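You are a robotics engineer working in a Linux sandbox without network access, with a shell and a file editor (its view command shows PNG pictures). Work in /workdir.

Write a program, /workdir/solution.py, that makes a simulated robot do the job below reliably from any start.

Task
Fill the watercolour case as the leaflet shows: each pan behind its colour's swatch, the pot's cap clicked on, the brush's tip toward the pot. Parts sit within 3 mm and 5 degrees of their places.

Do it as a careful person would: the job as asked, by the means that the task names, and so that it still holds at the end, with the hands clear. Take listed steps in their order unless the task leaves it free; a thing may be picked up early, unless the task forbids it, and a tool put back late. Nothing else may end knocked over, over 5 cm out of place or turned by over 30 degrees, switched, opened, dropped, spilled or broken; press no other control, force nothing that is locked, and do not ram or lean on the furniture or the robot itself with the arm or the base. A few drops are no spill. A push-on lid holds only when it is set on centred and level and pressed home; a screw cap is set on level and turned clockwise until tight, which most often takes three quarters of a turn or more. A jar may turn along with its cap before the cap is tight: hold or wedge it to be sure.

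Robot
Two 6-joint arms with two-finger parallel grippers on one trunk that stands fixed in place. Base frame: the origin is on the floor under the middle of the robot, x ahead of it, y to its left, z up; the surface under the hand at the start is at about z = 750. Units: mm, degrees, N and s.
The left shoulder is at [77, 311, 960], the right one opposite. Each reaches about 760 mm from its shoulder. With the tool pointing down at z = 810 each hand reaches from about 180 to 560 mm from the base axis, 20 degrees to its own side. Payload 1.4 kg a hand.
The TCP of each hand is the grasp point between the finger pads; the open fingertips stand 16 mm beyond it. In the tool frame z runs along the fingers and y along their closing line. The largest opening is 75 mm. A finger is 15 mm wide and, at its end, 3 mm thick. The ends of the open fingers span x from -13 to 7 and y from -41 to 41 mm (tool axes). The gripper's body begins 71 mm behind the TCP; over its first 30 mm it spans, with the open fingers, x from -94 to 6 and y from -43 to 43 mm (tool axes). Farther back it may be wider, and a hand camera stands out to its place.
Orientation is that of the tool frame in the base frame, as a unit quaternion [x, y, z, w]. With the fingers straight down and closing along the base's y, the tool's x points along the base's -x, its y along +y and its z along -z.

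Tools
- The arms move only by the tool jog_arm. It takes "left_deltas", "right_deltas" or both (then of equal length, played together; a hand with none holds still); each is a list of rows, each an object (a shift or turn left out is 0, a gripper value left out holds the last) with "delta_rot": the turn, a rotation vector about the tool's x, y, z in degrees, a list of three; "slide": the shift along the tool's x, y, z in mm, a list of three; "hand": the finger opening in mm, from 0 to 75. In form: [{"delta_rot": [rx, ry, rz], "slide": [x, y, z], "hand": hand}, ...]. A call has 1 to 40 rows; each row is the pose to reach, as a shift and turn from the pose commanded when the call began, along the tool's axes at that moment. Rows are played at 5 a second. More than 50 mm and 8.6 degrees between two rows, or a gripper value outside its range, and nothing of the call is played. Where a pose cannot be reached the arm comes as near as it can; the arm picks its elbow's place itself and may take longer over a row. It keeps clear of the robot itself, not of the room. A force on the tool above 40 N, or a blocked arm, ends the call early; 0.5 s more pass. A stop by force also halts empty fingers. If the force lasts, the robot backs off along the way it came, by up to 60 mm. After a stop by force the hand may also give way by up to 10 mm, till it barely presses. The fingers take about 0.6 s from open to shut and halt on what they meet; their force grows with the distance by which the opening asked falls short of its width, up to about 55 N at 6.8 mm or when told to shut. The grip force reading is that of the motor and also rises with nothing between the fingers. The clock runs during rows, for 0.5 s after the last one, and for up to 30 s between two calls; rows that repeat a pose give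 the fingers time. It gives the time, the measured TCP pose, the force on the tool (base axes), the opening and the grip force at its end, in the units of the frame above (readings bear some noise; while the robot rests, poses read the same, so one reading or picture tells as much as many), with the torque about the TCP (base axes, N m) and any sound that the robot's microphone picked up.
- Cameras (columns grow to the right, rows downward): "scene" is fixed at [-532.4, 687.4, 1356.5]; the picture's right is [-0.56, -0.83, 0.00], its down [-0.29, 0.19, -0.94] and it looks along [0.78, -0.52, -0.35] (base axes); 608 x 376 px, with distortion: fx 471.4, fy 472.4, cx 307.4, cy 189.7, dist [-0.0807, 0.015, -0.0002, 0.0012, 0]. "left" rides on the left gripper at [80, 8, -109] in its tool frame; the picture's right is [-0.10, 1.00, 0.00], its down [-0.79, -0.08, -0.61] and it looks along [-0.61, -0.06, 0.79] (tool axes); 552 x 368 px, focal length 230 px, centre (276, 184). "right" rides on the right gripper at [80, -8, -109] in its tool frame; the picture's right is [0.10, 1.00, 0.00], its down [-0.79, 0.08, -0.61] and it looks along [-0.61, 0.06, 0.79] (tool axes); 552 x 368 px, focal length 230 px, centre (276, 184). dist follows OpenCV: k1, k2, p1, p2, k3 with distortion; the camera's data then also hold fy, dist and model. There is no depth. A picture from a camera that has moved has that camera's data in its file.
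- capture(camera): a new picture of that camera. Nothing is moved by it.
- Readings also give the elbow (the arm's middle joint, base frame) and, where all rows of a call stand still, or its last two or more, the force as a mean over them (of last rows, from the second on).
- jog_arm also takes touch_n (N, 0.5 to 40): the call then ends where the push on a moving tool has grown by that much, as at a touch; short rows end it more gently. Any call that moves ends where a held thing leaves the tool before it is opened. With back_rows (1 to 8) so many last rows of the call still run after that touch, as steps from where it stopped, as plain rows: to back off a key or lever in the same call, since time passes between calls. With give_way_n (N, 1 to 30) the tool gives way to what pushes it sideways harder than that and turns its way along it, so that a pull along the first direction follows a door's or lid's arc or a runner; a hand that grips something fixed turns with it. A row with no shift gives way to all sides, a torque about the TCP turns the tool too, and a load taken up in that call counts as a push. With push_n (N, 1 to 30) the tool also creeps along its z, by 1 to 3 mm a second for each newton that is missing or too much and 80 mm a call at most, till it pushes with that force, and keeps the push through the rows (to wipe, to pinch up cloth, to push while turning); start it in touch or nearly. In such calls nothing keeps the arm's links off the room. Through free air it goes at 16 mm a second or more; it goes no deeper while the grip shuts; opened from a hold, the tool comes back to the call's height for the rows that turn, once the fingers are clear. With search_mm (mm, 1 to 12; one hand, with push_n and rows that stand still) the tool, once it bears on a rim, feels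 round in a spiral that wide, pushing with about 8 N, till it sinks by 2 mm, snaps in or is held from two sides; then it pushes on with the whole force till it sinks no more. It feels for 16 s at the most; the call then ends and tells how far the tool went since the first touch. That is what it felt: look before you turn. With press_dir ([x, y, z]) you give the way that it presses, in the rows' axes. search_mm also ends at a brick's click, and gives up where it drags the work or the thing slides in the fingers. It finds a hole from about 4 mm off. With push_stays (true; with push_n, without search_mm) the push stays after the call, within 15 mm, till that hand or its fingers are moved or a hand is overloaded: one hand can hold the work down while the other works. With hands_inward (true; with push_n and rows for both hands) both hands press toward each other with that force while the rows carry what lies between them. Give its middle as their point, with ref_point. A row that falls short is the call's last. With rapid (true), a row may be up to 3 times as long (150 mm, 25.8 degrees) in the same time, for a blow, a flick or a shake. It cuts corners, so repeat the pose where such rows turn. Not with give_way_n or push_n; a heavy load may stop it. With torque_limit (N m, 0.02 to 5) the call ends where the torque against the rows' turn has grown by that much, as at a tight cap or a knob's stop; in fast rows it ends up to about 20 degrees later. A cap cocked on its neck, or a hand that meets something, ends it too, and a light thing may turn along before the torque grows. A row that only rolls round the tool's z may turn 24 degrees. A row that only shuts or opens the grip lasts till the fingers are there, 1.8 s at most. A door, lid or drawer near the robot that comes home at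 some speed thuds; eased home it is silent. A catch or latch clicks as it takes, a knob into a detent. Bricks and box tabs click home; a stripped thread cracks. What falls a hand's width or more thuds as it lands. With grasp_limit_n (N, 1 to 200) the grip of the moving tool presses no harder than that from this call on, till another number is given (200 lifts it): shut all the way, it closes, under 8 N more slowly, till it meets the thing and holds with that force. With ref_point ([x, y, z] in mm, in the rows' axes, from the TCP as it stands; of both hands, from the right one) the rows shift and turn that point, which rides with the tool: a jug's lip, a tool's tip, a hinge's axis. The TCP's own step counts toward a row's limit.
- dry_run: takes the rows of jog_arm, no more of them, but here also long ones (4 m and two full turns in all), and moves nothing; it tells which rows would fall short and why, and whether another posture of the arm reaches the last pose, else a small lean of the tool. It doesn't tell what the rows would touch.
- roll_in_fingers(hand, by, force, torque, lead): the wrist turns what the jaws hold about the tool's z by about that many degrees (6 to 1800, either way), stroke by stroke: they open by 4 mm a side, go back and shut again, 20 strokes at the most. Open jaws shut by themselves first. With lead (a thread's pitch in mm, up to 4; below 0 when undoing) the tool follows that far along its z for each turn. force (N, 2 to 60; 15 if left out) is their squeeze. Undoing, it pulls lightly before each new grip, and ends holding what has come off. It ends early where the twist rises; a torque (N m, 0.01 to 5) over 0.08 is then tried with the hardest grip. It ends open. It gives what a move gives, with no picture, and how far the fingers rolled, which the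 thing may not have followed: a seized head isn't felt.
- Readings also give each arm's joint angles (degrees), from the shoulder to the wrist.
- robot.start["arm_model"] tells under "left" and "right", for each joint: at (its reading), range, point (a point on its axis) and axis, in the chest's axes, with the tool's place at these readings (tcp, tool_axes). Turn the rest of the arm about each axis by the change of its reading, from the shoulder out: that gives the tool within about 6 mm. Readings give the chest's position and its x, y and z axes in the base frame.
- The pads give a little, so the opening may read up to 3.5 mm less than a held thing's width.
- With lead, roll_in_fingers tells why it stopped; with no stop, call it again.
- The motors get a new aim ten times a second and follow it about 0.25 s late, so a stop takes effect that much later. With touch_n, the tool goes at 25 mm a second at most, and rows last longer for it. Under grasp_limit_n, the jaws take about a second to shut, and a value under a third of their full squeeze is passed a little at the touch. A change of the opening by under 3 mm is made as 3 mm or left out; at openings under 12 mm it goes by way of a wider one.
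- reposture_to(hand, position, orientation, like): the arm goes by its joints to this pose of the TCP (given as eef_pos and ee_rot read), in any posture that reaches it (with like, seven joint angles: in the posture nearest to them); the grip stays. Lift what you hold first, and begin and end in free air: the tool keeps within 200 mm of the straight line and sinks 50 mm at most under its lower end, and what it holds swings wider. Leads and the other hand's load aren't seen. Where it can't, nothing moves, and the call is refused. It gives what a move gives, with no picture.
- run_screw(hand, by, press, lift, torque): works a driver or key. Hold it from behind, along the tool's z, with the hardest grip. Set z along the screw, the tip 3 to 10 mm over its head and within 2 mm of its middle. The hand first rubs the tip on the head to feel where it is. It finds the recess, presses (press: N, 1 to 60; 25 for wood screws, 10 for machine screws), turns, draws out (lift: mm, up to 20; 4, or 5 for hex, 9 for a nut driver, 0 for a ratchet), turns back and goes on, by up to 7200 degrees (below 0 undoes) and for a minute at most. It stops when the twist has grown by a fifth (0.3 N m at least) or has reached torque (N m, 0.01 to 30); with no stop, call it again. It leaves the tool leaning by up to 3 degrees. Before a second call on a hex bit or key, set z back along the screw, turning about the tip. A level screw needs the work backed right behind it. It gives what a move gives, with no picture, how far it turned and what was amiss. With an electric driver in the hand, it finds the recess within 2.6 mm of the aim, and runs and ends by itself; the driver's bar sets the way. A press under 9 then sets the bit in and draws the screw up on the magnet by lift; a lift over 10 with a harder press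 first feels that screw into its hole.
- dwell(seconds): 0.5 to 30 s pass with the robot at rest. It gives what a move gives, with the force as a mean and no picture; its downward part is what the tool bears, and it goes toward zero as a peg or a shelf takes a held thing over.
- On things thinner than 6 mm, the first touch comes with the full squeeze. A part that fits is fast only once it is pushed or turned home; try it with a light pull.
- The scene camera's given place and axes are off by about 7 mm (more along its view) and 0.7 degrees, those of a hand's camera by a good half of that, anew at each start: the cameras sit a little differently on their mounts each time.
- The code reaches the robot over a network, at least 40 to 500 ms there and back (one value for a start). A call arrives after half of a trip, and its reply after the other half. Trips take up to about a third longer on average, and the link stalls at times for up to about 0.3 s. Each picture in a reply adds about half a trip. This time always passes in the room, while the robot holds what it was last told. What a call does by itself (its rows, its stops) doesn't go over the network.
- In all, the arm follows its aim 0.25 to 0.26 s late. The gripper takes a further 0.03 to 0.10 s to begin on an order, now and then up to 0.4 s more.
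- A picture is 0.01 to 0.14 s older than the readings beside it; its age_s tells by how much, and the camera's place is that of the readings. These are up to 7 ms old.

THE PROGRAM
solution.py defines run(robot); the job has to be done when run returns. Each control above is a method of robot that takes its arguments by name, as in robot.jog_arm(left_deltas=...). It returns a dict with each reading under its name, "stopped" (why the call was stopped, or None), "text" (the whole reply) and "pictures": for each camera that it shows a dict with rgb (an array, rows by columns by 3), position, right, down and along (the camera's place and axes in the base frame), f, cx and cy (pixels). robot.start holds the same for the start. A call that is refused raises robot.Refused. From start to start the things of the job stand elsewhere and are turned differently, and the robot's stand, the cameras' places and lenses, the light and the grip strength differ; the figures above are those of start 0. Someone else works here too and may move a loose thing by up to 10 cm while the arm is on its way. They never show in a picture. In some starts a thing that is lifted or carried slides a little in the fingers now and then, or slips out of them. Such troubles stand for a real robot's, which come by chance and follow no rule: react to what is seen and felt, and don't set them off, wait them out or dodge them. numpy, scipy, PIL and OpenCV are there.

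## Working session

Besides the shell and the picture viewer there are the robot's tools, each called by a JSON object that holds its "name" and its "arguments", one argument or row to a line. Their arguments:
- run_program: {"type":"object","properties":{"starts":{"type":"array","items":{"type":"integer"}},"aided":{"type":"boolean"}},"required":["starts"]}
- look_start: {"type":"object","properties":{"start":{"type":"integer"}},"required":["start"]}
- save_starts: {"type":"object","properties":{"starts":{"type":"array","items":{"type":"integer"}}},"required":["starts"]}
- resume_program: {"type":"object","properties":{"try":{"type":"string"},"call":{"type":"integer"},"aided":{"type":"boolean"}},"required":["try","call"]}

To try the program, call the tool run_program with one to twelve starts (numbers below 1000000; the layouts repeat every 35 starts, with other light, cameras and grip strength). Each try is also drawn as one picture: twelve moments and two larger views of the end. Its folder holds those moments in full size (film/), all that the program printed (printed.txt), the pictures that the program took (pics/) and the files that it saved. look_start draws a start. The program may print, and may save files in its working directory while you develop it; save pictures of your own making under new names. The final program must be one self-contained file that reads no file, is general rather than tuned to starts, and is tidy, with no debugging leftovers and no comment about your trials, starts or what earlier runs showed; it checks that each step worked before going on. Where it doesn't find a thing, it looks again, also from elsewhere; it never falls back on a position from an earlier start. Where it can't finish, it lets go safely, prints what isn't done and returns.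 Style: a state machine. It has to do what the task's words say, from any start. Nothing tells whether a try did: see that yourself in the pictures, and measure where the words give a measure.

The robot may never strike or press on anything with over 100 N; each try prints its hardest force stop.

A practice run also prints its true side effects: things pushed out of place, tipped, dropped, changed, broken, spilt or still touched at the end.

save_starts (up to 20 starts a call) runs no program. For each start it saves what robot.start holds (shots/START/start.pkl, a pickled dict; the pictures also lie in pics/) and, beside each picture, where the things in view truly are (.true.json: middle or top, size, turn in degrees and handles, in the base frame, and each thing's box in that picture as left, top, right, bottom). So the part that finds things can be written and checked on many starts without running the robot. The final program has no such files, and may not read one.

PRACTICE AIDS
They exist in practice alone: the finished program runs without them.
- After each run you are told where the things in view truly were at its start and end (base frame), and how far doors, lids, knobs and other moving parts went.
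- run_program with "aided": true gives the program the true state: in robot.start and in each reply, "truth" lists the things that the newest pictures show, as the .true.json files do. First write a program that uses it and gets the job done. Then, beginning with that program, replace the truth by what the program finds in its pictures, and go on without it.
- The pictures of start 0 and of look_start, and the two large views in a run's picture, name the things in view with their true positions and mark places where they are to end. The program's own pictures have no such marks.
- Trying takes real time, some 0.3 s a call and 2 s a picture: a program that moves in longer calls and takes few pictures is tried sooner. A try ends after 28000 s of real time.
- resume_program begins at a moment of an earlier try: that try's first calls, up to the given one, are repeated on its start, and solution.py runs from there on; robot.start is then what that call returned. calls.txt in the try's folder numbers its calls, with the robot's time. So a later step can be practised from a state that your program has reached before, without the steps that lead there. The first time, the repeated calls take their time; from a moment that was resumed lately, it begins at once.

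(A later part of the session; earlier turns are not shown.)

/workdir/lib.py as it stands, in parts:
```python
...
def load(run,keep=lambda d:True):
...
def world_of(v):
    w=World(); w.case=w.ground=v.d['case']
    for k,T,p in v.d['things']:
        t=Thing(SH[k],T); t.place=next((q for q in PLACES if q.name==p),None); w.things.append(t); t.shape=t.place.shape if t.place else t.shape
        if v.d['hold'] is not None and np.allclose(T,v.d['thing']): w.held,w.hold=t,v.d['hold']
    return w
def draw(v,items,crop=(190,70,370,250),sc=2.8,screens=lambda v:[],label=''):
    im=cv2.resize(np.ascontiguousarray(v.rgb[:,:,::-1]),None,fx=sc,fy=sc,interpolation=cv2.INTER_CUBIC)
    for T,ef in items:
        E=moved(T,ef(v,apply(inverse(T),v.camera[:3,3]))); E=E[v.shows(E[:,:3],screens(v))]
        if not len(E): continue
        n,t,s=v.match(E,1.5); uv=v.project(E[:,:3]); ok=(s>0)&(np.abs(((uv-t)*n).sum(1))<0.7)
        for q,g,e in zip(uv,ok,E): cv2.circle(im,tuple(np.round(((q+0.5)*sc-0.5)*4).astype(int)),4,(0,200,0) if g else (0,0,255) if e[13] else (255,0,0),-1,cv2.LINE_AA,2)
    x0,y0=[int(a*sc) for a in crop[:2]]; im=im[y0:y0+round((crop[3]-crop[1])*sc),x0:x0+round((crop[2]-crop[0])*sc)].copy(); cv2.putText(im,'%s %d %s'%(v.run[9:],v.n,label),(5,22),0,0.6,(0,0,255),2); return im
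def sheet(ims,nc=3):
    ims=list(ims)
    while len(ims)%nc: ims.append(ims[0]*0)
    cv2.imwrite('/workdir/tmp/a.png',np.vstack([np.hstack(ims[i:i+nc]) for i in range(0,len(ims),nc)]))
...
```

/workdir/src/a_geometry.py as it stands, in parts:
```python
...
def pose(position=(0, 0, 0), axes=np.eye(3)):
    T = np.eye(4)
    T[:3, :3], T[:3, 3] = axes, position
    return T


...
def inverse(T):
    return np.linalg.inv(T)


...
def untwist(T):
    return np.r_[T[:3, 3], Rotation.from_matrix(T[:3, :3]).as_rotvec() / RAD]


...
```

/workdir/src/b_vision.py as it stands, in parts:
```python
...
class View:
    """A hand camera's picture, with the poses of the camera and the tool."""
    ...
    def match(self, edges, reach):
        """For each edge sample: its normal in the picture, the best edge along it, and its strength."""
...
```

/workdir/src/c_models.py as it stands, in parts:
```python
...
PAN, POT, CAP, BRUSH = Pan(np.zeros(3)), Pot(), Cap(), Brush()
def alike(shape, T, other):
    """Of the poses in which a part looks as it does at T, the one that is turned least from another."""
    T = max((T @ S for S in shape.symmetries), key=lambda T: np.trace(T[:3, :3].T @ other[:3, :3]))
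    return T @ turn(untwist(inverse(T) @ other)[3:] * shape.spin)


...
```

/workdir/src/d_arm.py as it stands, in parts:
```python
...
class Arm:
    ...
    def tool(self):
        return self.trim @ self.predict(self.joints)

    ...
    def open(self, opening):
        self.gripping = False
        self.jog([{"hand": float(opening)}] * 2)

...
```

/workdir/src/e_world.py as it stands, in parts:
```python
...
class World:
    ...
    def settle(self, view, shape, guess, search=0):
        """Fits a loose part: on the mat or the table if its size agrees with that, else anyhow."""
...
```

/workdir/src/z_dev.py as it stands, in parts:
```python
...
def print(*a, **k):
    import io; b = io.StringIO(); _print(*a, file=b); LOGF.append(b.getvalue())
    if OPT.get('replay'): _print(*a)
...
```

View /workdir/runs/021_start106/film.png

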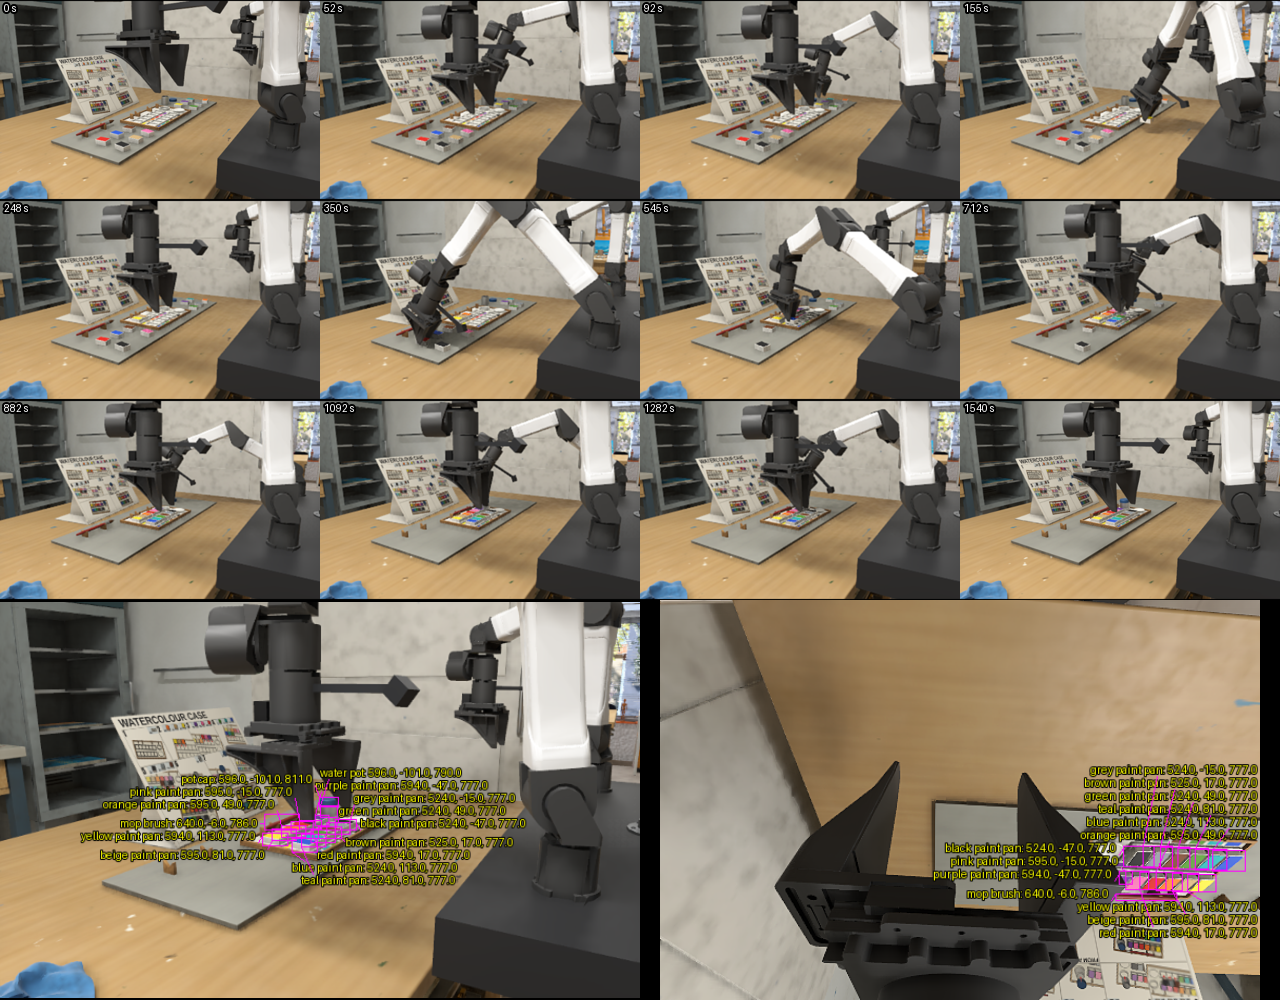

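```bash
cd /workdir && sed -n 36,58p runs/021_start106/log.txt | cut -c1-200; echo ...; sed -n 291,322p runs/021_start106/log.txt | cut -c1-200
```

```text
   #41 A1.8 q0.95 s0.32 reloc [-0.1 -195.3 -8.6 176.9] t0 q1.00/0.81 fz-8.6 miss [-0.1 0.9 46.2] err[-0.2 -0.3 0.0]
   #43 A0.8 q0.93 s0.24 reloc [-0.1 -195.2 -8.9 176.9] t0 q1.00/0.78 fz-9.6 miss [-1.5 0.1 17.7] err[-0.1 -0.2 -0.3]
   #45 A1.7 q0.92 s0.20 reloc [-0.3 -195.1 -8.5 177.5] t0 q0.80/0.73 fz-8.3 miss [1.7 -2.0 -0.3] err[-0.3 -0.1 0.1]
   #47 A0.8 q0.91 s0.20 reloc [-0.3 -195.0 -8.5 177.8] t0 q0.91/0.76 fz-8.4 miss [-1.8 -0.6 -3.4] err[-0.3 0.0 0.1]
   #49 A0.2 q0.89 s0.20 reloc [-0.1 -195.0 -8.6 177.8] t0 q0.80/0.71 fz-8.6 miss [-1.5 0.3 -1.7] err[-0.1 0.0 0.0]
   #51 A0.7 q0.91 s0.22 hold [1.1 0.3 -0.2] q1.00/0.71 w 25.9 err[0.0 -0.2 -1.2]
== SET_ASIDE yellow pan #52 t 108.9
 ! case shifted [11.48  1.41  0.    0.    0.    0.71]
   #59 A1.3 q0.75 s0.21 reloc [-168.8 9.6 -18.0 -3.3] t0 q1.00/0.88 fz-16.8 err[-9.8 2.6 0.6]
== PLAN yellow pan left cost 3.9 pitch 29 open 41  cpu 0.2
== PICK yellow pan #59 t 122.0
   #64 none q0.61 s0.21 RELOC FAILED [-168.8 9.6 -18.0 -3.3] t0 q0.19/0.13 fz-17.1 miss [-1.7 -1.0 45.8] err[5.2 -71.4 0.6]
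== PLAN yellow pan left cost 3.9 pitch 29 open 41  cpu 0.3
== PICK yellow pan #64 t 138.0
   #66 none q0.47 s0.10 reloc [-183.6 82.8 -17.4 -1.9] t1 q1.00/0.83 fz-17.2 miss [-0.7 -0.8 43.6] err[-9.8 1.8 1.2]
   #68 none q0.54 s0.08 reloc [-183.9 83.8 -17.2 -2.1] t0 q0.99/0.77 fz-17.2 miss [0.0 0.9 15.8] err[-10.0 2.8 1.4]
   #70 none q0.70 s0.07 reloc [-186.0 83.7 -16.4 -2.1] t0 q0.81/0.57 fz-16.3 miss [0.1 -0.5 -1.3] err[-12.1 2.8 2.2]
   #72 A4.2 q0.76 s0.07 hold [1.4 -2.5 -0.6] q0.84/0.57 w 26.3 err[-7.1 3.4 2.5]
== PUT yellow pan #73 t 154.7
 ! case shifted [-11.48  -1.14   0.     0.     0.    -0.68]
   #75 A0.4 q0.98 s0.34 hold [1.3 -2.8 1.0] q0.78/0.56 at [10.9 1.3 29.2 -0.5 -1.8 0.6] err[0.6 0.1 -0.2]
== RECOVER yellow pan #75 t 159.1
   #78 A1.9 q0.93 s0.66
...
== PLAN brush left cost 1.7 pitch 4 open 24  -10.0 24.0 48.0 cpu 8.6
== PICK brush #499 t 962.3
   #503 none q0.81 s0.05 reloc [101.1 258.9 8.7 -90.2] t0 q0.86/0.55 fz7.3 miss [2.7 1.8 48.5] err[1.1 1.9 -0.7] TILT90
   #505 none q0.82 s0.03 reloc [101.6 256.7 9.0 -90.0] t0 q0.73/0.50 fz8.8 miss [-2.3 0.7 14.2] err[1.6 -0.3 -0.4] TILT90
   #507 none q0.53 s0.01 reloc [101.0 255.4 8.8 -90.1] t1 q0.75/0.49 fz8.2 miss [-0.5 -3.1 0.8] err[1.0 -1.6 -0.6] TILT90
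   #509 none q0.62 s0.01 reloc [100.4 255.0 9.0 -90.2] t0 q0.74/0.51 fz8.7 miss [0.2 1.4 -1.3] err[0.4 -2.0 -0.4] TILT90
   #511 none q0.50 s0.00 hold [0.2 -1.1 -0.3] q0.80/0.55 w 8.6 err[0.4 -2.0 -0.6] TILT90
== PUT brush #512 t 999.3
   #514 A1.5 q0.89 s0.30 hold [0.2 -1.0 -0.3] q0.77/0.50 at [-0.4 -1.2 20.7 0.8 0.7 -0.6] err[0.5 -2.6 -0.3] TILT90
   #516 A0.7 q0.84 s0.23 hold [0.2 -1.1 -0.2] q0.58/0.50 at [-0.9 1.4 10.9 -0.1 0.0 0.5] err[0.1 -2.1 -0.1] TILT90
   #518 A0.3 q0.84 s0.24 hold [0.2 -1.0 -0.3] q0.65/0.46 at [1.3 -0.1 15.0 -0.1 -0.3 0.5] err[0.3 -2.6 0.0] TILT89
   #520 A1.2 q0.84 s0.23 hold [0.2 -1.0 -0.3] q0.71/0.49 at [1.6 -0.2 14.4 -0.1 -0.3 0.5] err[0.6 -2.8 0.4] TILT89
   #522 A1.2 q0.81 s0.22 hold [0.2 -1.1 -0.3] q0.55/0.45 at [0.2 0.8 11.3 0.0 0.0 0.6] err[0.2 -2.8 0.3] TILT89
   #524 A0.4 q0.83 s0.23 hold [0.2 -1.1 -0.3] q0.55/0.45 at [-0.1 0.8 11.0 -0.1 0.0 0.6] err[1.0 -2.7 0.0] TILT89
   #526 A1.7 q0.83 s0.19 hold [0.4 -0.5 -0.7] q0.68/0.46 at [1.4 0.8 5.4 1.0 -0.6 0.5] err[1.4 -2.7 -0.6] TILT91
== CHECK brush #529 t 1026.7
   #534 A0.3 q0.94 s0.53 SITS NOT brush [-3.2 0.6 0.1 0.0 0.0 -0.3] q0.80/0.49 seated 0.49 askew 0.52 err[0.6 0.7 0.1] TILT90
   #536 A1.4 q0.92 s0.42 SITS NOT brush [-3.0 0.5 0.2 0.0 -0.1 -0.4] q0.71/0.44 seated 0.44 askew 0.50 err[0.5 0.5 0.2] TILT90
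== PLAN brush left cost 2.6 pitch 14 open 24  -35.0 32.0 40.0 cpu 7.5
== PICK brush #536 t 1047.5
   #541 A1.6 q0.86 s0.48 reloc [71.9 -11.3 15.6 -90.3] t1 q0.75/0.38 fz16.7 miss [-3.5 -6.2 54.4] err[1.9 -5.3 -1.8] TILT90
   #543 A1.2 q0.87 s0.38 RELOC FAILED [71.9 -11.3 15.6 -90.3] t1 q0.75/0.38 fz15.8 miss [-1.1 -1.5 14.9] err[1.9 -5.3 -1.8] TILT90
pick: the part has gone
== RECOVER brush #543 t 1075.1
== SEARCH brush #544 t 1078.0
   #549 A1.1 q0.89 s0.60
   #551 A0.8 q0.88 s0.47
 ! searched brush [69 -5 18 0 0 -90] true ([640.0, -6.0, 786.0], 0.0, 90) err[-0.7 0.6 0.9] TILT90
== PLAN brush left cost 2.6 pitch 14 open 24  -35.0 32.0 40.0 cpu 8.7
== PICK brush #551 t 1098.2
   #556 A1.3 q0.86 s0.47 reloc [71.2 -10.4 16.6 -90.1] t0 q0.77/0.38 fz17.3 miss [-0.9 1.9 48.1] err[1.2 -4.4 -0.8] TILT90
   #558 A3.6 q0.84 s0.37 RELOC FAILED [71.2 -10.4 16.6 -90.1] t0 q0.77/0.38 fz17.2 miss [-2.7 0.9 14.1] err[1.2 -4.4 -0.8] TILT90
```

```bash
cd /workdir && sed -n 58,82p runs/021_start112/log.txt | cut -c1-200; echo ...; sed -n 112,150p runs/021_start112/log.txt | cut -c1-200; echo; sed -n 74,92p runs/021_start127/log.txt | cut -c1-200; cat lib.py; cat pic.py; cat ed.py
```

```text
   #82 A0.4 q0.82 s0.24 reloc [-81.0 261.5 -8.5 1.1] t0 q0.77/0.68 fz-8.4 miss [-0.5 -0.5 -1.2] err[-1.0 -0.5 0.1]
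   #84 A0.5 q0.76 s0.24 hold [0.3 -0.1 0.0] q1.00/0.71 w 26.2 err[-0.7 -0.8 -0.9]
== PUT beige pan #85 t 167.2
   #87 A1.9 q0.90 s0.41 hold [0.6 -0.3 -0.1] q0.99/0.67 at [-0.4 1.7 28.4 -0.3 0.4 0.0] err[-1.4 -0.3 0.0]
   #89 A1.3 q0.93 s0.41 SLIP [-1.4 -0.8 3.5] q0.97/0.76 at [2.3 -0.1 8.7 0.3 -3.3 0.1] err[-0.3 -0.1 0.3]
   #91 A3.6 q0.92 s0.41 hold [0.7 -0.3 -0.1] q0.96/0.80 at [-2.9 -0.2 6.6 0.8 2.1 -0.2] err[-1.6 -0.3 0.2] TILT2
   #93 A3.1 q0.92 s0.41 hold [0.4 -0.2 -0.1] q0.99/0.77 at [2.7 -2.5 10.1 -0.3 0.4 -0.2] err[-1.3 0.5 -0.3]
   #95 A0.6 q0.94 s0.41 hold [0.3 -0.1 -0.1] q0.95/0.81 at [-2.0 0.3 5.6 0.2 1.0 -0.3] err[-0.9 0.3 0.2]
   #97 A0.2 q0.94 s0.42 hold [-2.0 -1.1 4.7] q0.93/0.79 at [2.4 0.4 8.0 0.2 -4.7 0.0] err[0.6 0.4 0.6]
put: out of reach
== RECOVER beige pan #97 t 185.4
   #100 A1.8 q0.95 s0.67
== PUT beige pan #100 t 191.5
put: out of reach
== RECOVER beige pan #100 t 191.5
== SET_ASIDE beige pan #101 t 194.5
   #108 none q0.50 s0.18 reloc [-154.9 38.1 -17.9 -0.1] t0 q1.00/0.88 fz-17.1 err[-2.0 -1.9 0.7]
== PLAN beige pan left cost 5.0 pitch 29 open 41  cpu 0.5
== PICK beige pan #108 t 207.0
   #110 none q0.49 s0.16 reloc [-154.7 34.0 -17.3 -0.3] t0 q1.00/0.91 fz-17.1 miss [-1.1 -3.3 45.7] err[-1.7 -6.0 1.3]
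   #112 A2.0 q0.82 s0.17 reloc [-153.8 38.2 -18.4 0.2] t0 q1.00/0.86 fz-18.1 miss [-0.4 0.9 17.5] err[-0.8 -1.8 0.2]
   #114 A0.5 q0.79 s0.13 reloc [-154.2 38.6 -18.6 -0.5] t0 q1.00/0.78 fz-18.6 miss [0.1 0.0 1.2] err[-1.2 -1.4 0.0]
   #116 A1.5 q0.79 s0.14 hold [0.0 0.2 0.2] q0.97/0.74 w 26.2 err[0.6 -1.9 -0.3]
== PUT beige pan #117 t 223.0
   #119 A1.2 q0.91 s0.42 hold [-0.1 0.3 0.3] q0.97/0.76 at [0.2 -1.3 28.5 -0.3 -0.1 -0.2] err[-0.8 -0.2 0.1]
...
   #173 A0.4 q0.96 s0.42 hold [0.2 -0.9 0.1] q1.00/0.87 at [-1.5 -0.6 5.1 -0.1 0.7 -0.4] err[0.6 0.4 -0.3]
   #175 A0.4 q0.96 s0.43 hold [0.3 -0.9 0.0] q0.96/0.79 at [0.0 -1.1 7.8 -0.4 0.6 -0.4] err[0.0 -0.1 -0.6]
   #177 A0.4 q0.96 s0.43 hold [0.3 -0.9 0.0] q0.97/0.81 at [-0.7 0.3 6.7 -0.1 0.8 -0.4] err[0.4 0.2 -0.7]
   #179 A1.4 q0.98 s0.41 hold [0.3 -0.9 0.4] q0.99/0.81 at [1.0 0.4 2.4 -0.4 -0.5 -0.2] err[-0.1 0.4 -1.0]
== CHECK red pan #182 t 343.7
   #183 A1.1 q0.99 s0.54 sits red pan [-1.0 -0.3 -0.2 0.0 0.1 -0.3] q1.00/0.88 seated 0.88 askew 0.88 err[-1.1 -0.4 0.4]
== PLAN pink pan right cost 7.6 pitch 34 open 41  cpu 0.6
== PICK pink pan #183 t 343.7
   #188 none q0.48 s0.22 reloc [-95.8 190.8 -7.3 159.5] t1 q0.99/0.82 fz-7.1 miss [-0.8 10.3 45.7] err[1.2 4.7 1.3]
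   #190 none q0.42 s0.11 reloc [-94.2 192.0 -6.9 159.2] t1 q1.00/0.81 fz-6.7 miss [-1.5 1.4 14.9] err[2.8 5.9 1.7]
pick: out of reach
== RECOVER pink pan #190 t 364.6
== PLAN pink pan left cost 0.8 pitch 6 open 41 SPARE t1>0 w27 cpu 2.2
== PICK pink pan #191 t 367.5
   #195 A1.1 q0.80 s0.37 reloc [-97.1 186.0 -8.6 159.4] t0 q1.00/0.90 fz-8.5 miss [1.5 -6.7 48.5] err[-0.1 0.0 0.0]
   #197 A1.5 q0.82 s0.29 reloc [-96.9 185.7 -8.9 159.4] t0 q1.00/0.88 fz-9.3 miss [1.6 -3.1 16.0] err[0.1 -0.3 -0.3]
   #199 A0.3 q0.82 s0.27 reloc [-96.9 185.7 -8.8 159.8] t0 q0.91/0.81 fz-9.0 miss [1.2 -0.1 -0.2] err[0.1 -0.3 -0.2]
   #201 A0.4 q0.86 s0.26 hold [1.0 -0.4 -0.2] q0.97/0.84 w 26.2 err[0.3 -0.1 -1.8]
== SET_ASIDE pink pan #202 t 394.7
   #209 A0.7 q0.83 s0.15 reloc [-157.1 40.4 -18.5 0.1] t0 q1.00/0.88 fz-18.3 err[-1.1 0.4 0.1]
== PLAN pink pan right cost 3.5 pitch 18 open 41  cpu 0.4
== PICK pink pan #209 t 406.8
   #214 A3.8 q0.89 s0.34 reloc [-156.8 40.6 -18.3 0.1] t0 q1.00/0.88 fz-17.5 miss [1.9 0.5 47.0] err[-0.8 0.6 0.3]
   #216 A4.6 q0.69 s0.16 reloc [-151.6 41.3 -17.6 -0.2] t0 q0.93/0.80 fz-15.8 miss [-0.5 -0.4 17.5] err[4.3 1.3 1.0]
   #218 A4.3 q0.81 s0.12 RELOC FAILED [-151.6 41.3 -17.6 -0.2] t0 q0.93/0.80 fz-17.9 miss [-3.3 2.9 -1.5] err[4.3 1.3 1.0]
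pick: the part has gone
== RECOVER pink pan #218 t 428.0
== SEARCH pink pan #219 t 431.0
   #223 A2.4 q0.96 s0.63
 ! searched pink pan [-156 41 -19 0 0 0] true ([364.0, -10.0, 759.0], 90.0, 0) err[-0.5 0.6 0.0]
== PLAN pink pan right cost 3.5 pitch 18 open 41  cpu 0.4
== PICK pink pan #223 t 444.4
   #227 A2.0 q0.87 s0.27 reloc [-157.3 40.5 -18.1 0.2] t0 q1.00/0.87 fz-17.1 miss [-2.4 1.7 43.1] err[-1.3 0.4 0.5]
   #229 A4.7 q0.69 s0.16 reloc [-151.3 40.5 -17.6 -0.2] t0 q0.96/0.80 fz-15.8 miss [-0.5 -1.2 18.5] err[4.7 0.5 1.0]
   #231 A4.2 q0.86 s0.13 reloc [-156.1 38.5 -18.8 0.3] t0 q0.78/0.74 fz-17.9 miss [1.3 0.4 -1.5] err[-0.1 -1.5 -0.2]
   #233 A1.1 q0.88 s0.14 hold [2.3 -1.8 0.5] q0.96/0.75 w 26.5 err[-0.6 -1.7 -0.4]
== PUT pink pan #234 t 470.9
   #236 A1.7 q0.95 s0.53 hold [2.5 -1.6 -0.1] q1.00/0.75 at [1.0 0.3 31.9 0.8 0.0 -0.4] err[-1.1 0.0 -0.5]
   #238 A1.6 q0.96 s0.53 hold [2.5 -1.6 -0.1] q0.95/0.83 at [-2.0 -0.2 5.8 -0.1 0.5 0.5] err[-1.0 -0.3 0.4]

== CHECK beige pan #115 t 172.6
   #116 A1.0 q0.96 s0.47 sits beige pan [-1.2 -0.3 -0.1 0.0 0.0 0.0] q1.00/0.87 seated 0.87 askew 0.85 err[-1.3 0.7 0.5]
== PLAN orange pan right cost 6.7 pitch 34 open 41  cpu 0.3
== PICK orange pan #116 t 172.6
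   #120 none q0.53 s0.19 reloc [-84.0 -314.7 -11.9 35.1] t0 q1.00/0.90 fz-12.4 miss [1.7 -1.7 48.8] err[-1.9 -0.6 -3.3]
   #122 none q0.66 s0.15 reloc [-82.7 -313.7 -12.0 34.9] t1 q1.00/0.90 fz-12.1 miss [-0.2 -0.1 15.5] err[-0.7 0.4 -3.4]
   #124 A8.2 q0.74 s0.14 RELOC FAILED [-82.7 -313.7 -12.0 34.9] t1 q1.00/0.90 fz-5.4 miss [6.5 3.8 2.7] err[-0.7 0.4 -3.4]
pick: the part has gone
== RECOVER orange pan #124 t 188.1
== SEARCH orange pan #125 t 190.3
   #127 A2.6 q0.81 s0.11
 ! searched orange pan [-82 -313 -9 0 0 35] true ([488.0, -364.0, 769.0], -55.0, 0) err[0.2 1.0 0.0]
== PLAN orange pan right cost 6.7 pitch 34 open 41  cpu 0.2
== PICK orange pan #127 t 193.8
   #129 none q0.53 s0.17 reloc [-84.4 -316.8 -11.3 34.8] t1 q1.00/0.90 fz-11.8 miss [2.7 -3.2 44.9] err[-2.4 -2.7 -2.7]
   #131 A7.8 q0.67 s0.17 reloc [-76.2 -314.3 -7.1 33.8] t0 q0.97/0.84 fz-6.4 miss [-1.6 2.1 19.3] err[5.8 -0.3 1.5]
   #133 A3.4 q0.73 s0.17 reloc [-73.0 -313.5 -7.8 34.0] t0 q1.00/0.80 fz-7.6 miss [0.1 -0.1 -0.5] err[8.9 0.5 0.8]
   #135 A2.8 q0.73 s0.16 hold [0.7 -1.3 0.7] q1.00/0.83 w 26.0 err[11.0 1.6 -1.0]
== PUT orange pan #136 t 207.8
# exec this: current src + load(run) -> {n: View with .d}, draw(), sheet()
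import os,sys,pickle,time,glob
exec(''.join(open('/workdir/src/'+f).read() for f in sorted(os.listdir('/workdir/src')) if f.endswith('.py') and f[0]!='z'))
np.set_printoptions(precision=2,suppress=True,linewidth=220)
SH=dict(Pan=PAN,Pot=POT,Cap=CAP,Brush=BRUSH,**PANS)
def load(run,keep=lambda d:True):
    start,LOG=pickle.load(open(f'/workdir/runs/{run}/rec.pkl','rb')); out={}
    casts={}
    for d in pickle.load(open(f'/workdir/runs/{run}/views.pkl','rb')):
        cam=LOG[d['n']-1][1]['camera']; first=d['anchored'] and cam not in casts
        if not keep(d) and not first: continue
        p=dict(LOG[d['n']-1][2]['pic']); p['rgb']=cv2.imdecode(p['rgb'],1)
        if first:
            v=View(p,np.ones(3),d['tool'],d['mount'],d['opening']); casts[cam]=colour_cast(v,d['case']); v.run=run; v.d=d; v.truth=LOG[d['n']-1][2]['truth']; true_pose(v,'brush')
        if not keep(d): continue
        v=View(p,casts.get(cam,np.ones(3)),d['tool'],d['mount'],d['opening']); v.rgb=p['rgb']; v.cam=cam; v.d=d; v.run=run; v.n=d['n']; v.truth=LOG[d['n']-1][2]['truth']; v.anchored=d['anchored']; out[d['n']]=v
    return out
def world_of(v):
    w=World(); w.case=w.ground=v.d['case']
    for k,T,p in v.d['things']:
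        t=Thing(SH[k],T); t.place=next((q for q in PLACES if q.name==p),None); w.things.append(t); t.shape=t.place.shape if t.place else t.shape
        if v.d['hold'] is not None and np.allclose(T,v.d['thing']): w.held,w.hold=t,v.d['hold']
    return w
def draw(v,items,crop=(190,70,370,250),sc=2.8,screens=lambda v:[],label=''):
    im=cv2.resize(np.ascontiguousarray(v.rgb[:,:,::-1]),None,fx=sc,fy=sc,interpolation=cv2.INTER_CUBIC)
    for T,ef in items:
        E=moved(T,ef(v,apply(inverse(T),v.camera[:3,3]))); E=E[v.shows(E[:,:3],screens(v))]
        if not len(E): continue
        n,t,s=v.match(E,1.5); uv=v.project(E[:,:3]); ok=(s>0)&(np.abs(((uv-t)*n).sum(1))<0.7)
        for q,g,e in zip(uv,ok,E): cv2.circle(im,tuple(np.round(((q+0.5)*sc-0.5)*4).astype(int)),4,(0,200,0) if g else (0,0,255) if e[13] else (255,0,0),-1,cv2.LINE_AA,2)
    x0,y0=[int(a*sc) for a in crop[:2]]; im=im[y0:y0+round((crop[3]-crop[1])*sc),x0:x0+round((crop[2]-crop[0])*sc)].copy(); cv2.putText(im,'%s %d %s'%(v.run[9:],v.n,label),(5,22),0,0.6,(0,0,255),2); return im
def sheet(ims,nc=3):
    ims=list(ims)
    while len(ims)%nc: ims.append(ims[0]*0)
    cv2.imwrite('/workdir/tmp/a.png',np.vstack([np.hstack(ims[i:i+nc]) for i in range(0,len(ims),nc)]))
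def true_pose(v,name):
    """True pose in the world frame of the view (None if not listed or tilted)."""
    key={'brush':'mop brush'}.get(name,name.replace(' pan',' paint pan'))
    t=[x for x in v.truth or [] if x['name']==key]; c=[x for x in v.truth or [] if 'case' in x['name']]
    if c: CASES[v.run]=c[0]
    if not t or t[0]['tilt']>2 or v.run not in CASES: return None
    c,t=CASES[v.run],t[0]; C=pose((*c['centre'][:2],768.6),rotation(Z*(c['yaw']+90)))
    h=0 if name=='brush' else t['size'][2]/2
    return v.d['case']@inverse(C)@pose(np.array(t['centre'])-Z*h,rotation(Z*(t['yaw']+90)))
CASES={}
# pic.py run n1 n2 ... : raw pictures by call number; env CROP, SC, NC
import sys,os,pickle,cv2,numpy as np
start,LOG=pickle.load(open(f'/workdir/runs/{sys.argv[1]}/rec.pkl','rb')); ims=[]; sc=float(os.environ.get('SC',1))
for n in map(int,sys.argv[2:]):
    while LOG[n-1][0]!='cap': n+=1
    im=np.ascontiguousarray(cv2.imdecode(LOG[n-1][2]['pic']['rgb'],1)[:,:,::-1])
    if os.environ.get('CROP'): x0,y0,x1,y1=map(int,os.environ['CROP'].split(',')); im=im[y0:y1,x0:x1]
    im=cv2.resize(im,None,fx=sc,fy=sc,interpolation=cv2.INTER_CUBIC); cv2.putText(im,str(n),(5,22),0,0.7,(0,0,255),2); ims.append(im)
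nc=min(len(ims),int(os.environ.get('NC',3)))
while len(ims)%nc: ims.append(ims[0]*0)
cv2.imwrite('/workdir/tmp/a.png',np.vstack([np.hstack(ims[i:i+nc]) for i in range(0,len(ims),nc)]))
def sub(p,old,new):
    s=open(p).read(); assert s.count(old)==1,(p,old,s.count(old)); open(p,'w').write(s.replace(old,new))
def between(p,a,b,new):
    s=open(p).read(); i=s.index(a); j=s.index(b,i); open(p,'w').write(s[:i]+new+s[j:])
A,B,C,D,E,F,G=('/workdir/src/'+n+'.py' for n in 'a_geometry b_vision c_models d_arm e_world f_job z_dev'.split())
```

```bash
cd /workdir && cat > tmp/st.py <<'E'
import re,glob,numpy as np
rows=[]
for f in sorted(glob.glob('runs/01[45]*/log.txt')+glob.glob('runs/02[01]*/log.txt')):
    for l in open(f):
        m=re.match(r'\s+#(\d+) A([\d.]+) q([\d.]+) s([\d.]+) (reloc|hold|SLIP|sits) .*err\[(.*?)\]',l)
        if m and 'TILT9' not in l and 'TILT8' not in l:
            e=np.array(m[6].split(),float); rows.append((float(m[2]),float(m[3]),float(m[4]),np.linalg.norm(e),f[5:17],int(m[1])))
R=np.array([r[:4] for r in rows]); print(len(R))
for s0,s1 in ((0,.1),(.1,.15),(.15,.2),(.2,.3),(.3,.4),(.4,2)):
    print('s',s0,s1,end=': ')
    for q0,q1 in ((.66,.7),(.7,.75),(.75,.8),(.8,.85),(.85,.9),(.9,1.01)):
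        k=(R[:,2]>=s0)&(R[:,2]<s1)&(R[:,1]>=q0)&(R[:,1]<q1)
        print(' q%.2f n%3d bad%3d |'%(q0,k.sum(),(R[k,3]>4).sum()),end='')
    print()
for r in rows:
    if r[3]>4: print(r)
E
python tmp/st.py; python - <<'E'
import json,glob
f=sorted(glob.glob('/workdir/shots/*/pics/*scene*.true.json'))[0]; d=json.load(open(f)); print(f, type(d)); 
for x in (d if isinstance(d,list) else d.get('things',d)):
    if 'brush' in str(x) or 'case' in str(x): print(x)
E
```

```text
2560
s 0 0.1:  q0.66 n  3 bad  1 | q0.70 n  2 bad  0 | q0.75 n  6 bad  3 | q0.80 n 23 bad  4 | q0.85 n 13 bad  1 | q0.90 n 11 bad  2 |
s 0.1 0.15:  q0.66 n  3 bad  0 | q0.70 n 14 bad  4 | q0.75 n 18 bad  1 | q0.80 n 57 bad  2 | q0.85 n 48 bad  0 | q0.90 n 11 bad  0 |
s 0.15 0.2:  q0.66 n  7 bad  7 | q0.70 n 12 bad  5 | q0.75 n 13 bad  1 | q0.80 n 30 bad  0 | q0.85 n 69 bad  0 | q0.90 n 23 bad  0 |
s 0.2 0.3:  q0.66 n  3 bad  1 | q0.70 n 16 bad  1 | q0.75 n 37 bad  2 | q0.80 n 78 bad  0 | q0.85 n 97 bad  0 | q0.90 n 99 bad  0 |
s 0.3 0.4:  q0.66 n  1 bad  0 | q0.70 n 13 bad  0 | q0.75 n 22 bad  0 | q0.80 n 68 bad  0 | q0.85 n 89 bad  0 | q0.90 n259 bad  0 |
s 0.4 2:  q0.66 n  0 bad  0 | q0.70 n  1 bad  0 | q0.75 n 15 bad  0 | q0.80 n 76 bad  0 | q0.85 n187 bad  0 | q0.90 n1136 bad  0 |
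(2.4, 0.81, 0.07, np.float64(4.076763422127902), '014_start17/', 252)
(1.2, 0.8, 0.12, np.float64(4.004996878900157), '014_start18/', 363)
(6.1, 0.69, 0.17, np.float64(6.822023160324216), '014_start31/', 64)
(1.3, 0.76, 0.14, np.float64(8.249848483457136), '014_start31/', 66)
(2.9, 0.72, 0.14, np.float64(7.689603370785778), '014_start31/', 68)
(1.2, 0.72, 0.15, np.float64(8.912911982062877), '014_start31/', 70)
(0.5, 0.7, 0.11, np.float64(4.102438299353203), '015_start73/', 185)
(0.7, 0.9, 0.04, np.float64(4.031128874149275), '015_start75/', 124)
(4.7, 0.92, 0.08, np.float64(6.271363488110062), '015_start76/', 125)
(2.2, 0.76, 0.06, np.float64(4.805205510693585), '015_start76/', 256)
(1.7, 0.72, 0.21, np.float64(4.424929377967517), '015_start77/', 74)
(5.1, 0.69, 0.15, np.float64(5.8702640485756685), '015_start77/', 158)
(5.7, 0.67, 0.15, np.float64(6.087692502089769), '015_start77/', 171)
(2.8, 0.7, 0.1, np.float64(7.487322618933954), '015_start77/', 173)
(2.6, 0.72, 0.11, np.float64(10.147906187977892), '015_start77/', 175)
(2.9, 0.81, 0.05, np.float64(4.977951385861457), '015_start77/', 253)
(1.2, 0.78, 0.05, np.float64(4.433959855479073), '015_start77/', 359)
(7.5, 0.68, 0.15, np.float64(8.649277426467485), '015_start78/', 65)
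(4.4, 0.81, 0.07, np.float64(6.358458932791813), '015_start78/', 119)
(1.2, 0.8, 0.1, np.float64(9.818859404228172), '020_start85/', 281)
(1.3, 0.75, 0.21, np.float64(10.1567711404757), '021_start106', 59)
(4.2, 0.76, 0.07, np.float64(8.259539938761723), '021_start106', 72)
(5.8, 0.66, 0.23, np.float64(7.267736924242649), '021_start109', 61)
(2.3, 0.76, 0.2, np.float64(6.646051459325303), '021_start109', 63)
(2.5, 0.73, 0.19, np.float64(8.26317130404544), '021_start109', 65)
(2.4, 0.71, 0.19, np.float64(6.838859554048468), '021_start109', 67)
(3.1, 0.78, 0.15, np.float64(5.348831648126533), '021_start109', 125)
(4.6, 0.69, 0.16, np.float64(4.602173399601541), '021_start112', 216)
(4.7, 0.69, 0.16, np.float64(4.831148931672465), '021_start112', 229)
(1.7, 0.81, 0.05, np.float64(5.048762224545736), '021_start112', 305)
(4.4, 0.85, 0.05, np.float64(4.4821869662029945), '021_start112', 431)
(2.2, 0.67, 0.07, np.float64(4.456455991031438), '021_start122', 387)
(7.8, 0.67, 0.17, np.float64(5.998333101787529), '021_start127', 131)
(3.4, 0.73, 0.17, np.float64(8.949860334105779), '021_start127', 133)
(2.8, 0.73, 0.16, np.float64(11.160645142642965), '021_start127', 135)
/workdir/shots/0/pics/000_scene.true.json <class 'dict'>
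{'name': 'mop brush', 'centre': [620.0, 207.0, 778.0], 'size': [13.0, 13.0, 187.0], 'yaw': 54.0, 'tilt': 90, 'foot_top_z': [772.0, 785.0], 'box': [192, 219, 252, 237]}
```

```bash
cd /workdir && grep -l "case shifted" runs/*/log.txt; cat > tmp/b1.py <<'E'
exec(open('/workdir/lib.py').read())
V=load('021_start106',lambda d:d['n'] in (509,522,534,541,543,558,602,619,549))
ims=[]
for n,v in V.items():
    w=world_of(v); T=v.d['thing'] if v.d['hold'] is None else v.tool@v.d['hold']
    if n>530:
        T=w.case@BRUSH_PLACE.seat@pose(-X*2.5); T=alike(BRUSH,T,v.d['thing'])
    r=w.settle(v,BRUSH,T,search=12); print(n,untwist(inverse(w.case)@r.pose),r[1:])
    ims.append(draw(v,[(r.pose,BRUSH.edges)],crop=(60,60,492,250),sc=2,screens=View.hand))
sheet(ims[:8],2)
E
OMP_NUM_THREADS=1 python tmp/b1.py
```

```text
runs/011_start27/log.txt
runs/016_start81/log.txt
runs/021_start106/log.txt
509 [100.4  255.     8.99   0.18   0.18 -90.25] (np.float64(0.7380952380952381), np.float64(0.6526315789473685), np.float64(0.5066500213689364))
522 [ 69.46  -7.77  29.37  38.28 -36.6  -83.28] (np.float64(0.5625), np.float64(0.37894736842105264), np.float64(0.4648398919787751))
534 [ 69.08  -5.52  18.66   0.66  -0.35 -90.  ] (np.float64(0.6947368421052632), np.float64(0.6947368421052632), np.float64(0.43284890380809377))
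541 [ 71.9  -11.28  15.67   0.01  -1.   -90.26] (np.float64(0.7473684210526316), np.float64(0.7473684210526316), np.float64(0.3733846548285624))
543 [ 70.54 -10.01  17.53   0.73  -0.28 -89.86] (np.float64(0.5684210526315789), np.float64(0.5684210526315789), np.float64(0.3148028203214292))Traceback (most recent call last):
  File "/workdir/tmp/b1.py", line 7, in <module>
    T=w.case@BRUSH_PLACE.seat@pose(-X*2.5); T=alike(BRUSH,T,v.d['thing'])
                                              ~~~~~^^^^^^^^^^^^^^^^^^^^^^
  File "<string>", line 667, in alike
  File "<string>", line 667, in <lambda>
TypeError: 'NoneType' object is not subscriptable
```

View /workdir/tmp/a.png

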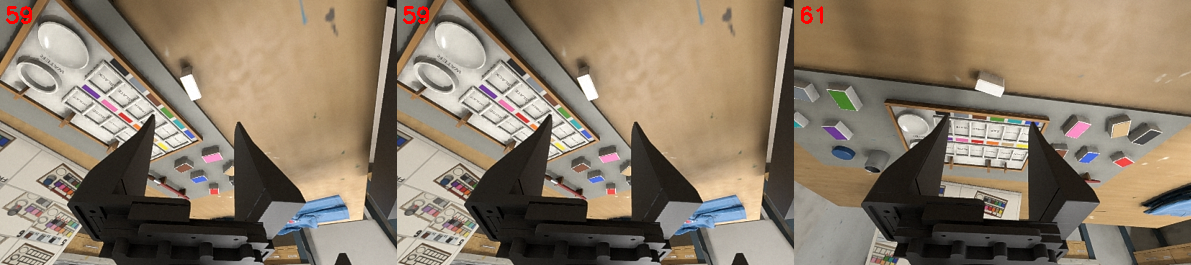

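```bash
cd /workdir && grep -n -B2 -A3 "case shifted" runs/011_start27/log.txt runs/016_start81/log.txt | cut -c1-170 | head -40; sed -i "s/; T=alike(BRUSH,T,v.d\['thing'\])//; s/T=v.d\['thing'\] if v.d\['hold'\] is None else v.tool@v.d\['hold'\]/T=v.d['thing'] if v.d['hold'] is None else v.tool@v.d['hold']/" tmp/b1.py; OMP_NUM_THREADS=1 python tmp/b1.py
```

```text
runs/011_start27/log.txt-452-   #678 case none q0.25 s0.20
runs/011_start27/log.txt-453-   #680 case none q0.24 s0.11
runs/011_start27/log.txt:454: ! case shifted [-34.12 -18.33   0.     0.     0.    -7.56]
runs/011_start27/log.txt-455-   #682 case [-0.7  0.2  2.2 -0.1 -0.3  0. ] q0.74 s0.62
runs/011_start27/log.txt-456-== PLAN pot cap right cost 3.8 pitch 6 [-0.33  0.   18.55] open 57 spare False [0. 0. 0.] [  0.   0. 120.] cpu 3.9
runs/011_start27/log.txt-457-== PICK pot cap #682 t 1130.2
--
runs/016_start81/log.txt-98-== PLAN beige pan left cost 5.7 pitch 24 open 41  cpu 0.6
runs/016_start81/log.txt-99-== PICK beige pan #139 t 233.1
runs/016_start81/log.txt:100: ! case shifted [-10.64   1.09   0.     0.     0.     4.37]
runs/016_start81/log.txt-101-   #141 A42.1 q0.77 s0.34 RELOC FAILED [30.6 151.7 -8.0 -5.5] t0 q0.89/0.78 fz-6.6 miss [-17.4 -6.6 7.6] err[0.8 -1.6 0.6]
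runs/016_start81/log.txt-102-== PLAN beige pan left cost 3.8 pitch 18 open 41  cpu 1.0
runs/016_start81/log.txt-103-== PICK beige pan #141 t 235.5
runs/016_start81/log.txt:104: ! case shifted [-19.19 -17.38   0.     0.     0.     8.68]
runs/016_start81/log.txt-105-   #143 A3.2 q0.86 s0.69 RELOC FAILED [1.3 97.5 5.0 -16.3] t2 q0.32/0.35 fz5.7 miss [5.2 1.1 49.1] err[-75.0 -67.4 13.6]
runs/016_start81/log.txt-106-== PLAN beige pan left cost 5.9 pitch 18 open 30  cpu 0.7
runs/016_start81/log.txt-107-== PICK beige pan #143 t 239.7
--
runs/016_start81/log.txt-219- ! #292 t=477.8 ["right hand out of reach, approached as far as the arm can: row 1 (row 1: the arm can't take that pose from this posture; sh
runs/016_start81/log.txt-220-   #293 A5.7 q0.81 s0.40 reloc [-51.7 124.5 49.8 0.4] t11 q0.64/0.59 fz49.8 miss [21.6 -6.0 37.6] err[-195.3 -84.8 58.2] TILT180
runs/016_start81/log.txt:221: ! case shifted [-13.5  -15.75   0.     0.     0.    -0.02]
runs/016_start81/log.txt-222-   #295 A12.0 q0.86 s0.52 RELOC FAILED [-34.6 136.2 49.8 0.4] t11 q0.64/0.59 fz48.4 miss [-18.0 16.9 27.4] err[-178.2 -73.1 58.2] TILT180
runs/016_start81/log.txt-223-pick: the part has gone
runs/016_start81/log.txt-224-== RECOVER red pan #295 t 480.4
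--
runs/016_start81/log.txt-233-   #308 none q0.00 s0.00 hold [0.1 0.4 -0.1] q1.00/0.88 w 39.6 err[17.5 11.7 -4.7]
runs/016_start81/log.txt-234-== SET_ASIDE pink pan #309 t 509.6
runs/016_start81/log.txt:235: ! case shifted [11.74 17.63  0.    0.    0.   -0.03]
runs/016_start81/log.txt-236-   #316 A0.4 q0.84 s0.23 reloc [-175.4 116.0 -19.1 -15.4] t0 q1.00/0.89 fz-20.0 err[0.1 0.6 -0.5]
runs/016_start81/log.txt-237-== PLAN pink pan right cost 1.6 pitch 6 open 41  cpu 0.3
runs/016_start81/log.txt-238-== PICK pink pan #316 t 521.2
509 [100.4  255.     8.99   0.18   0.18 -90.25] (np.float64(0.7380952380952381), np.float64(0.6526315789473685), np.float64(0.5066500213689364))
522 [ 69.46  -7.77  29.37  38.28 -36.6  -83.28] (np.float64(0.5625), np.float64(0.37894736842105264), np.float64(0.4648398919787751))
534 [ 69.11  -5.52  18.64   0.16   0.16 -90.  ] (np.float64(0.7052631578947368), np.float64(0.7052631578947368), np.float64(0.4309935176029033))
541 [ 71.95 -11.34  15.59  -0.53  -0.53 -90.28] (np.float64(0.7473684210526316), np.float64(0.7473684210526316), np.float64(0.37672681904116495))
543 [ 70.57 -10.03  17.49   0.21   0.21 -89.87] (np.float64(0.5578947368421052), np.float64(0.5578947368421052), np.float64(0.31705751993669745))
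549 [ 68.78  -5.64  18.89   0.05   0.05 -90.26] (np.float64(0.71875), np.float64(0.71875), np.float64(0.43250644691304824))
558 [ 70.69 -10.26  17.73   0.03   0.03 -89.89] (np.float64(0.6), np.float64(0.6), np.float64(0.3184457810290061))
602 [ 70.46  -9.51  18.35   0.24   0.24 -89.53] (np.float64(0.5157894736842106), np.float64(0.5157894736842106), np.float64(0.31530858327265476))
619 [ 70.41  -9.51  18.05   0.28   0.28 -89.62] (np.float64(0.5052631578947369), np.float64(0.5052631578947369), np.float64(0.3164022681467777))
```

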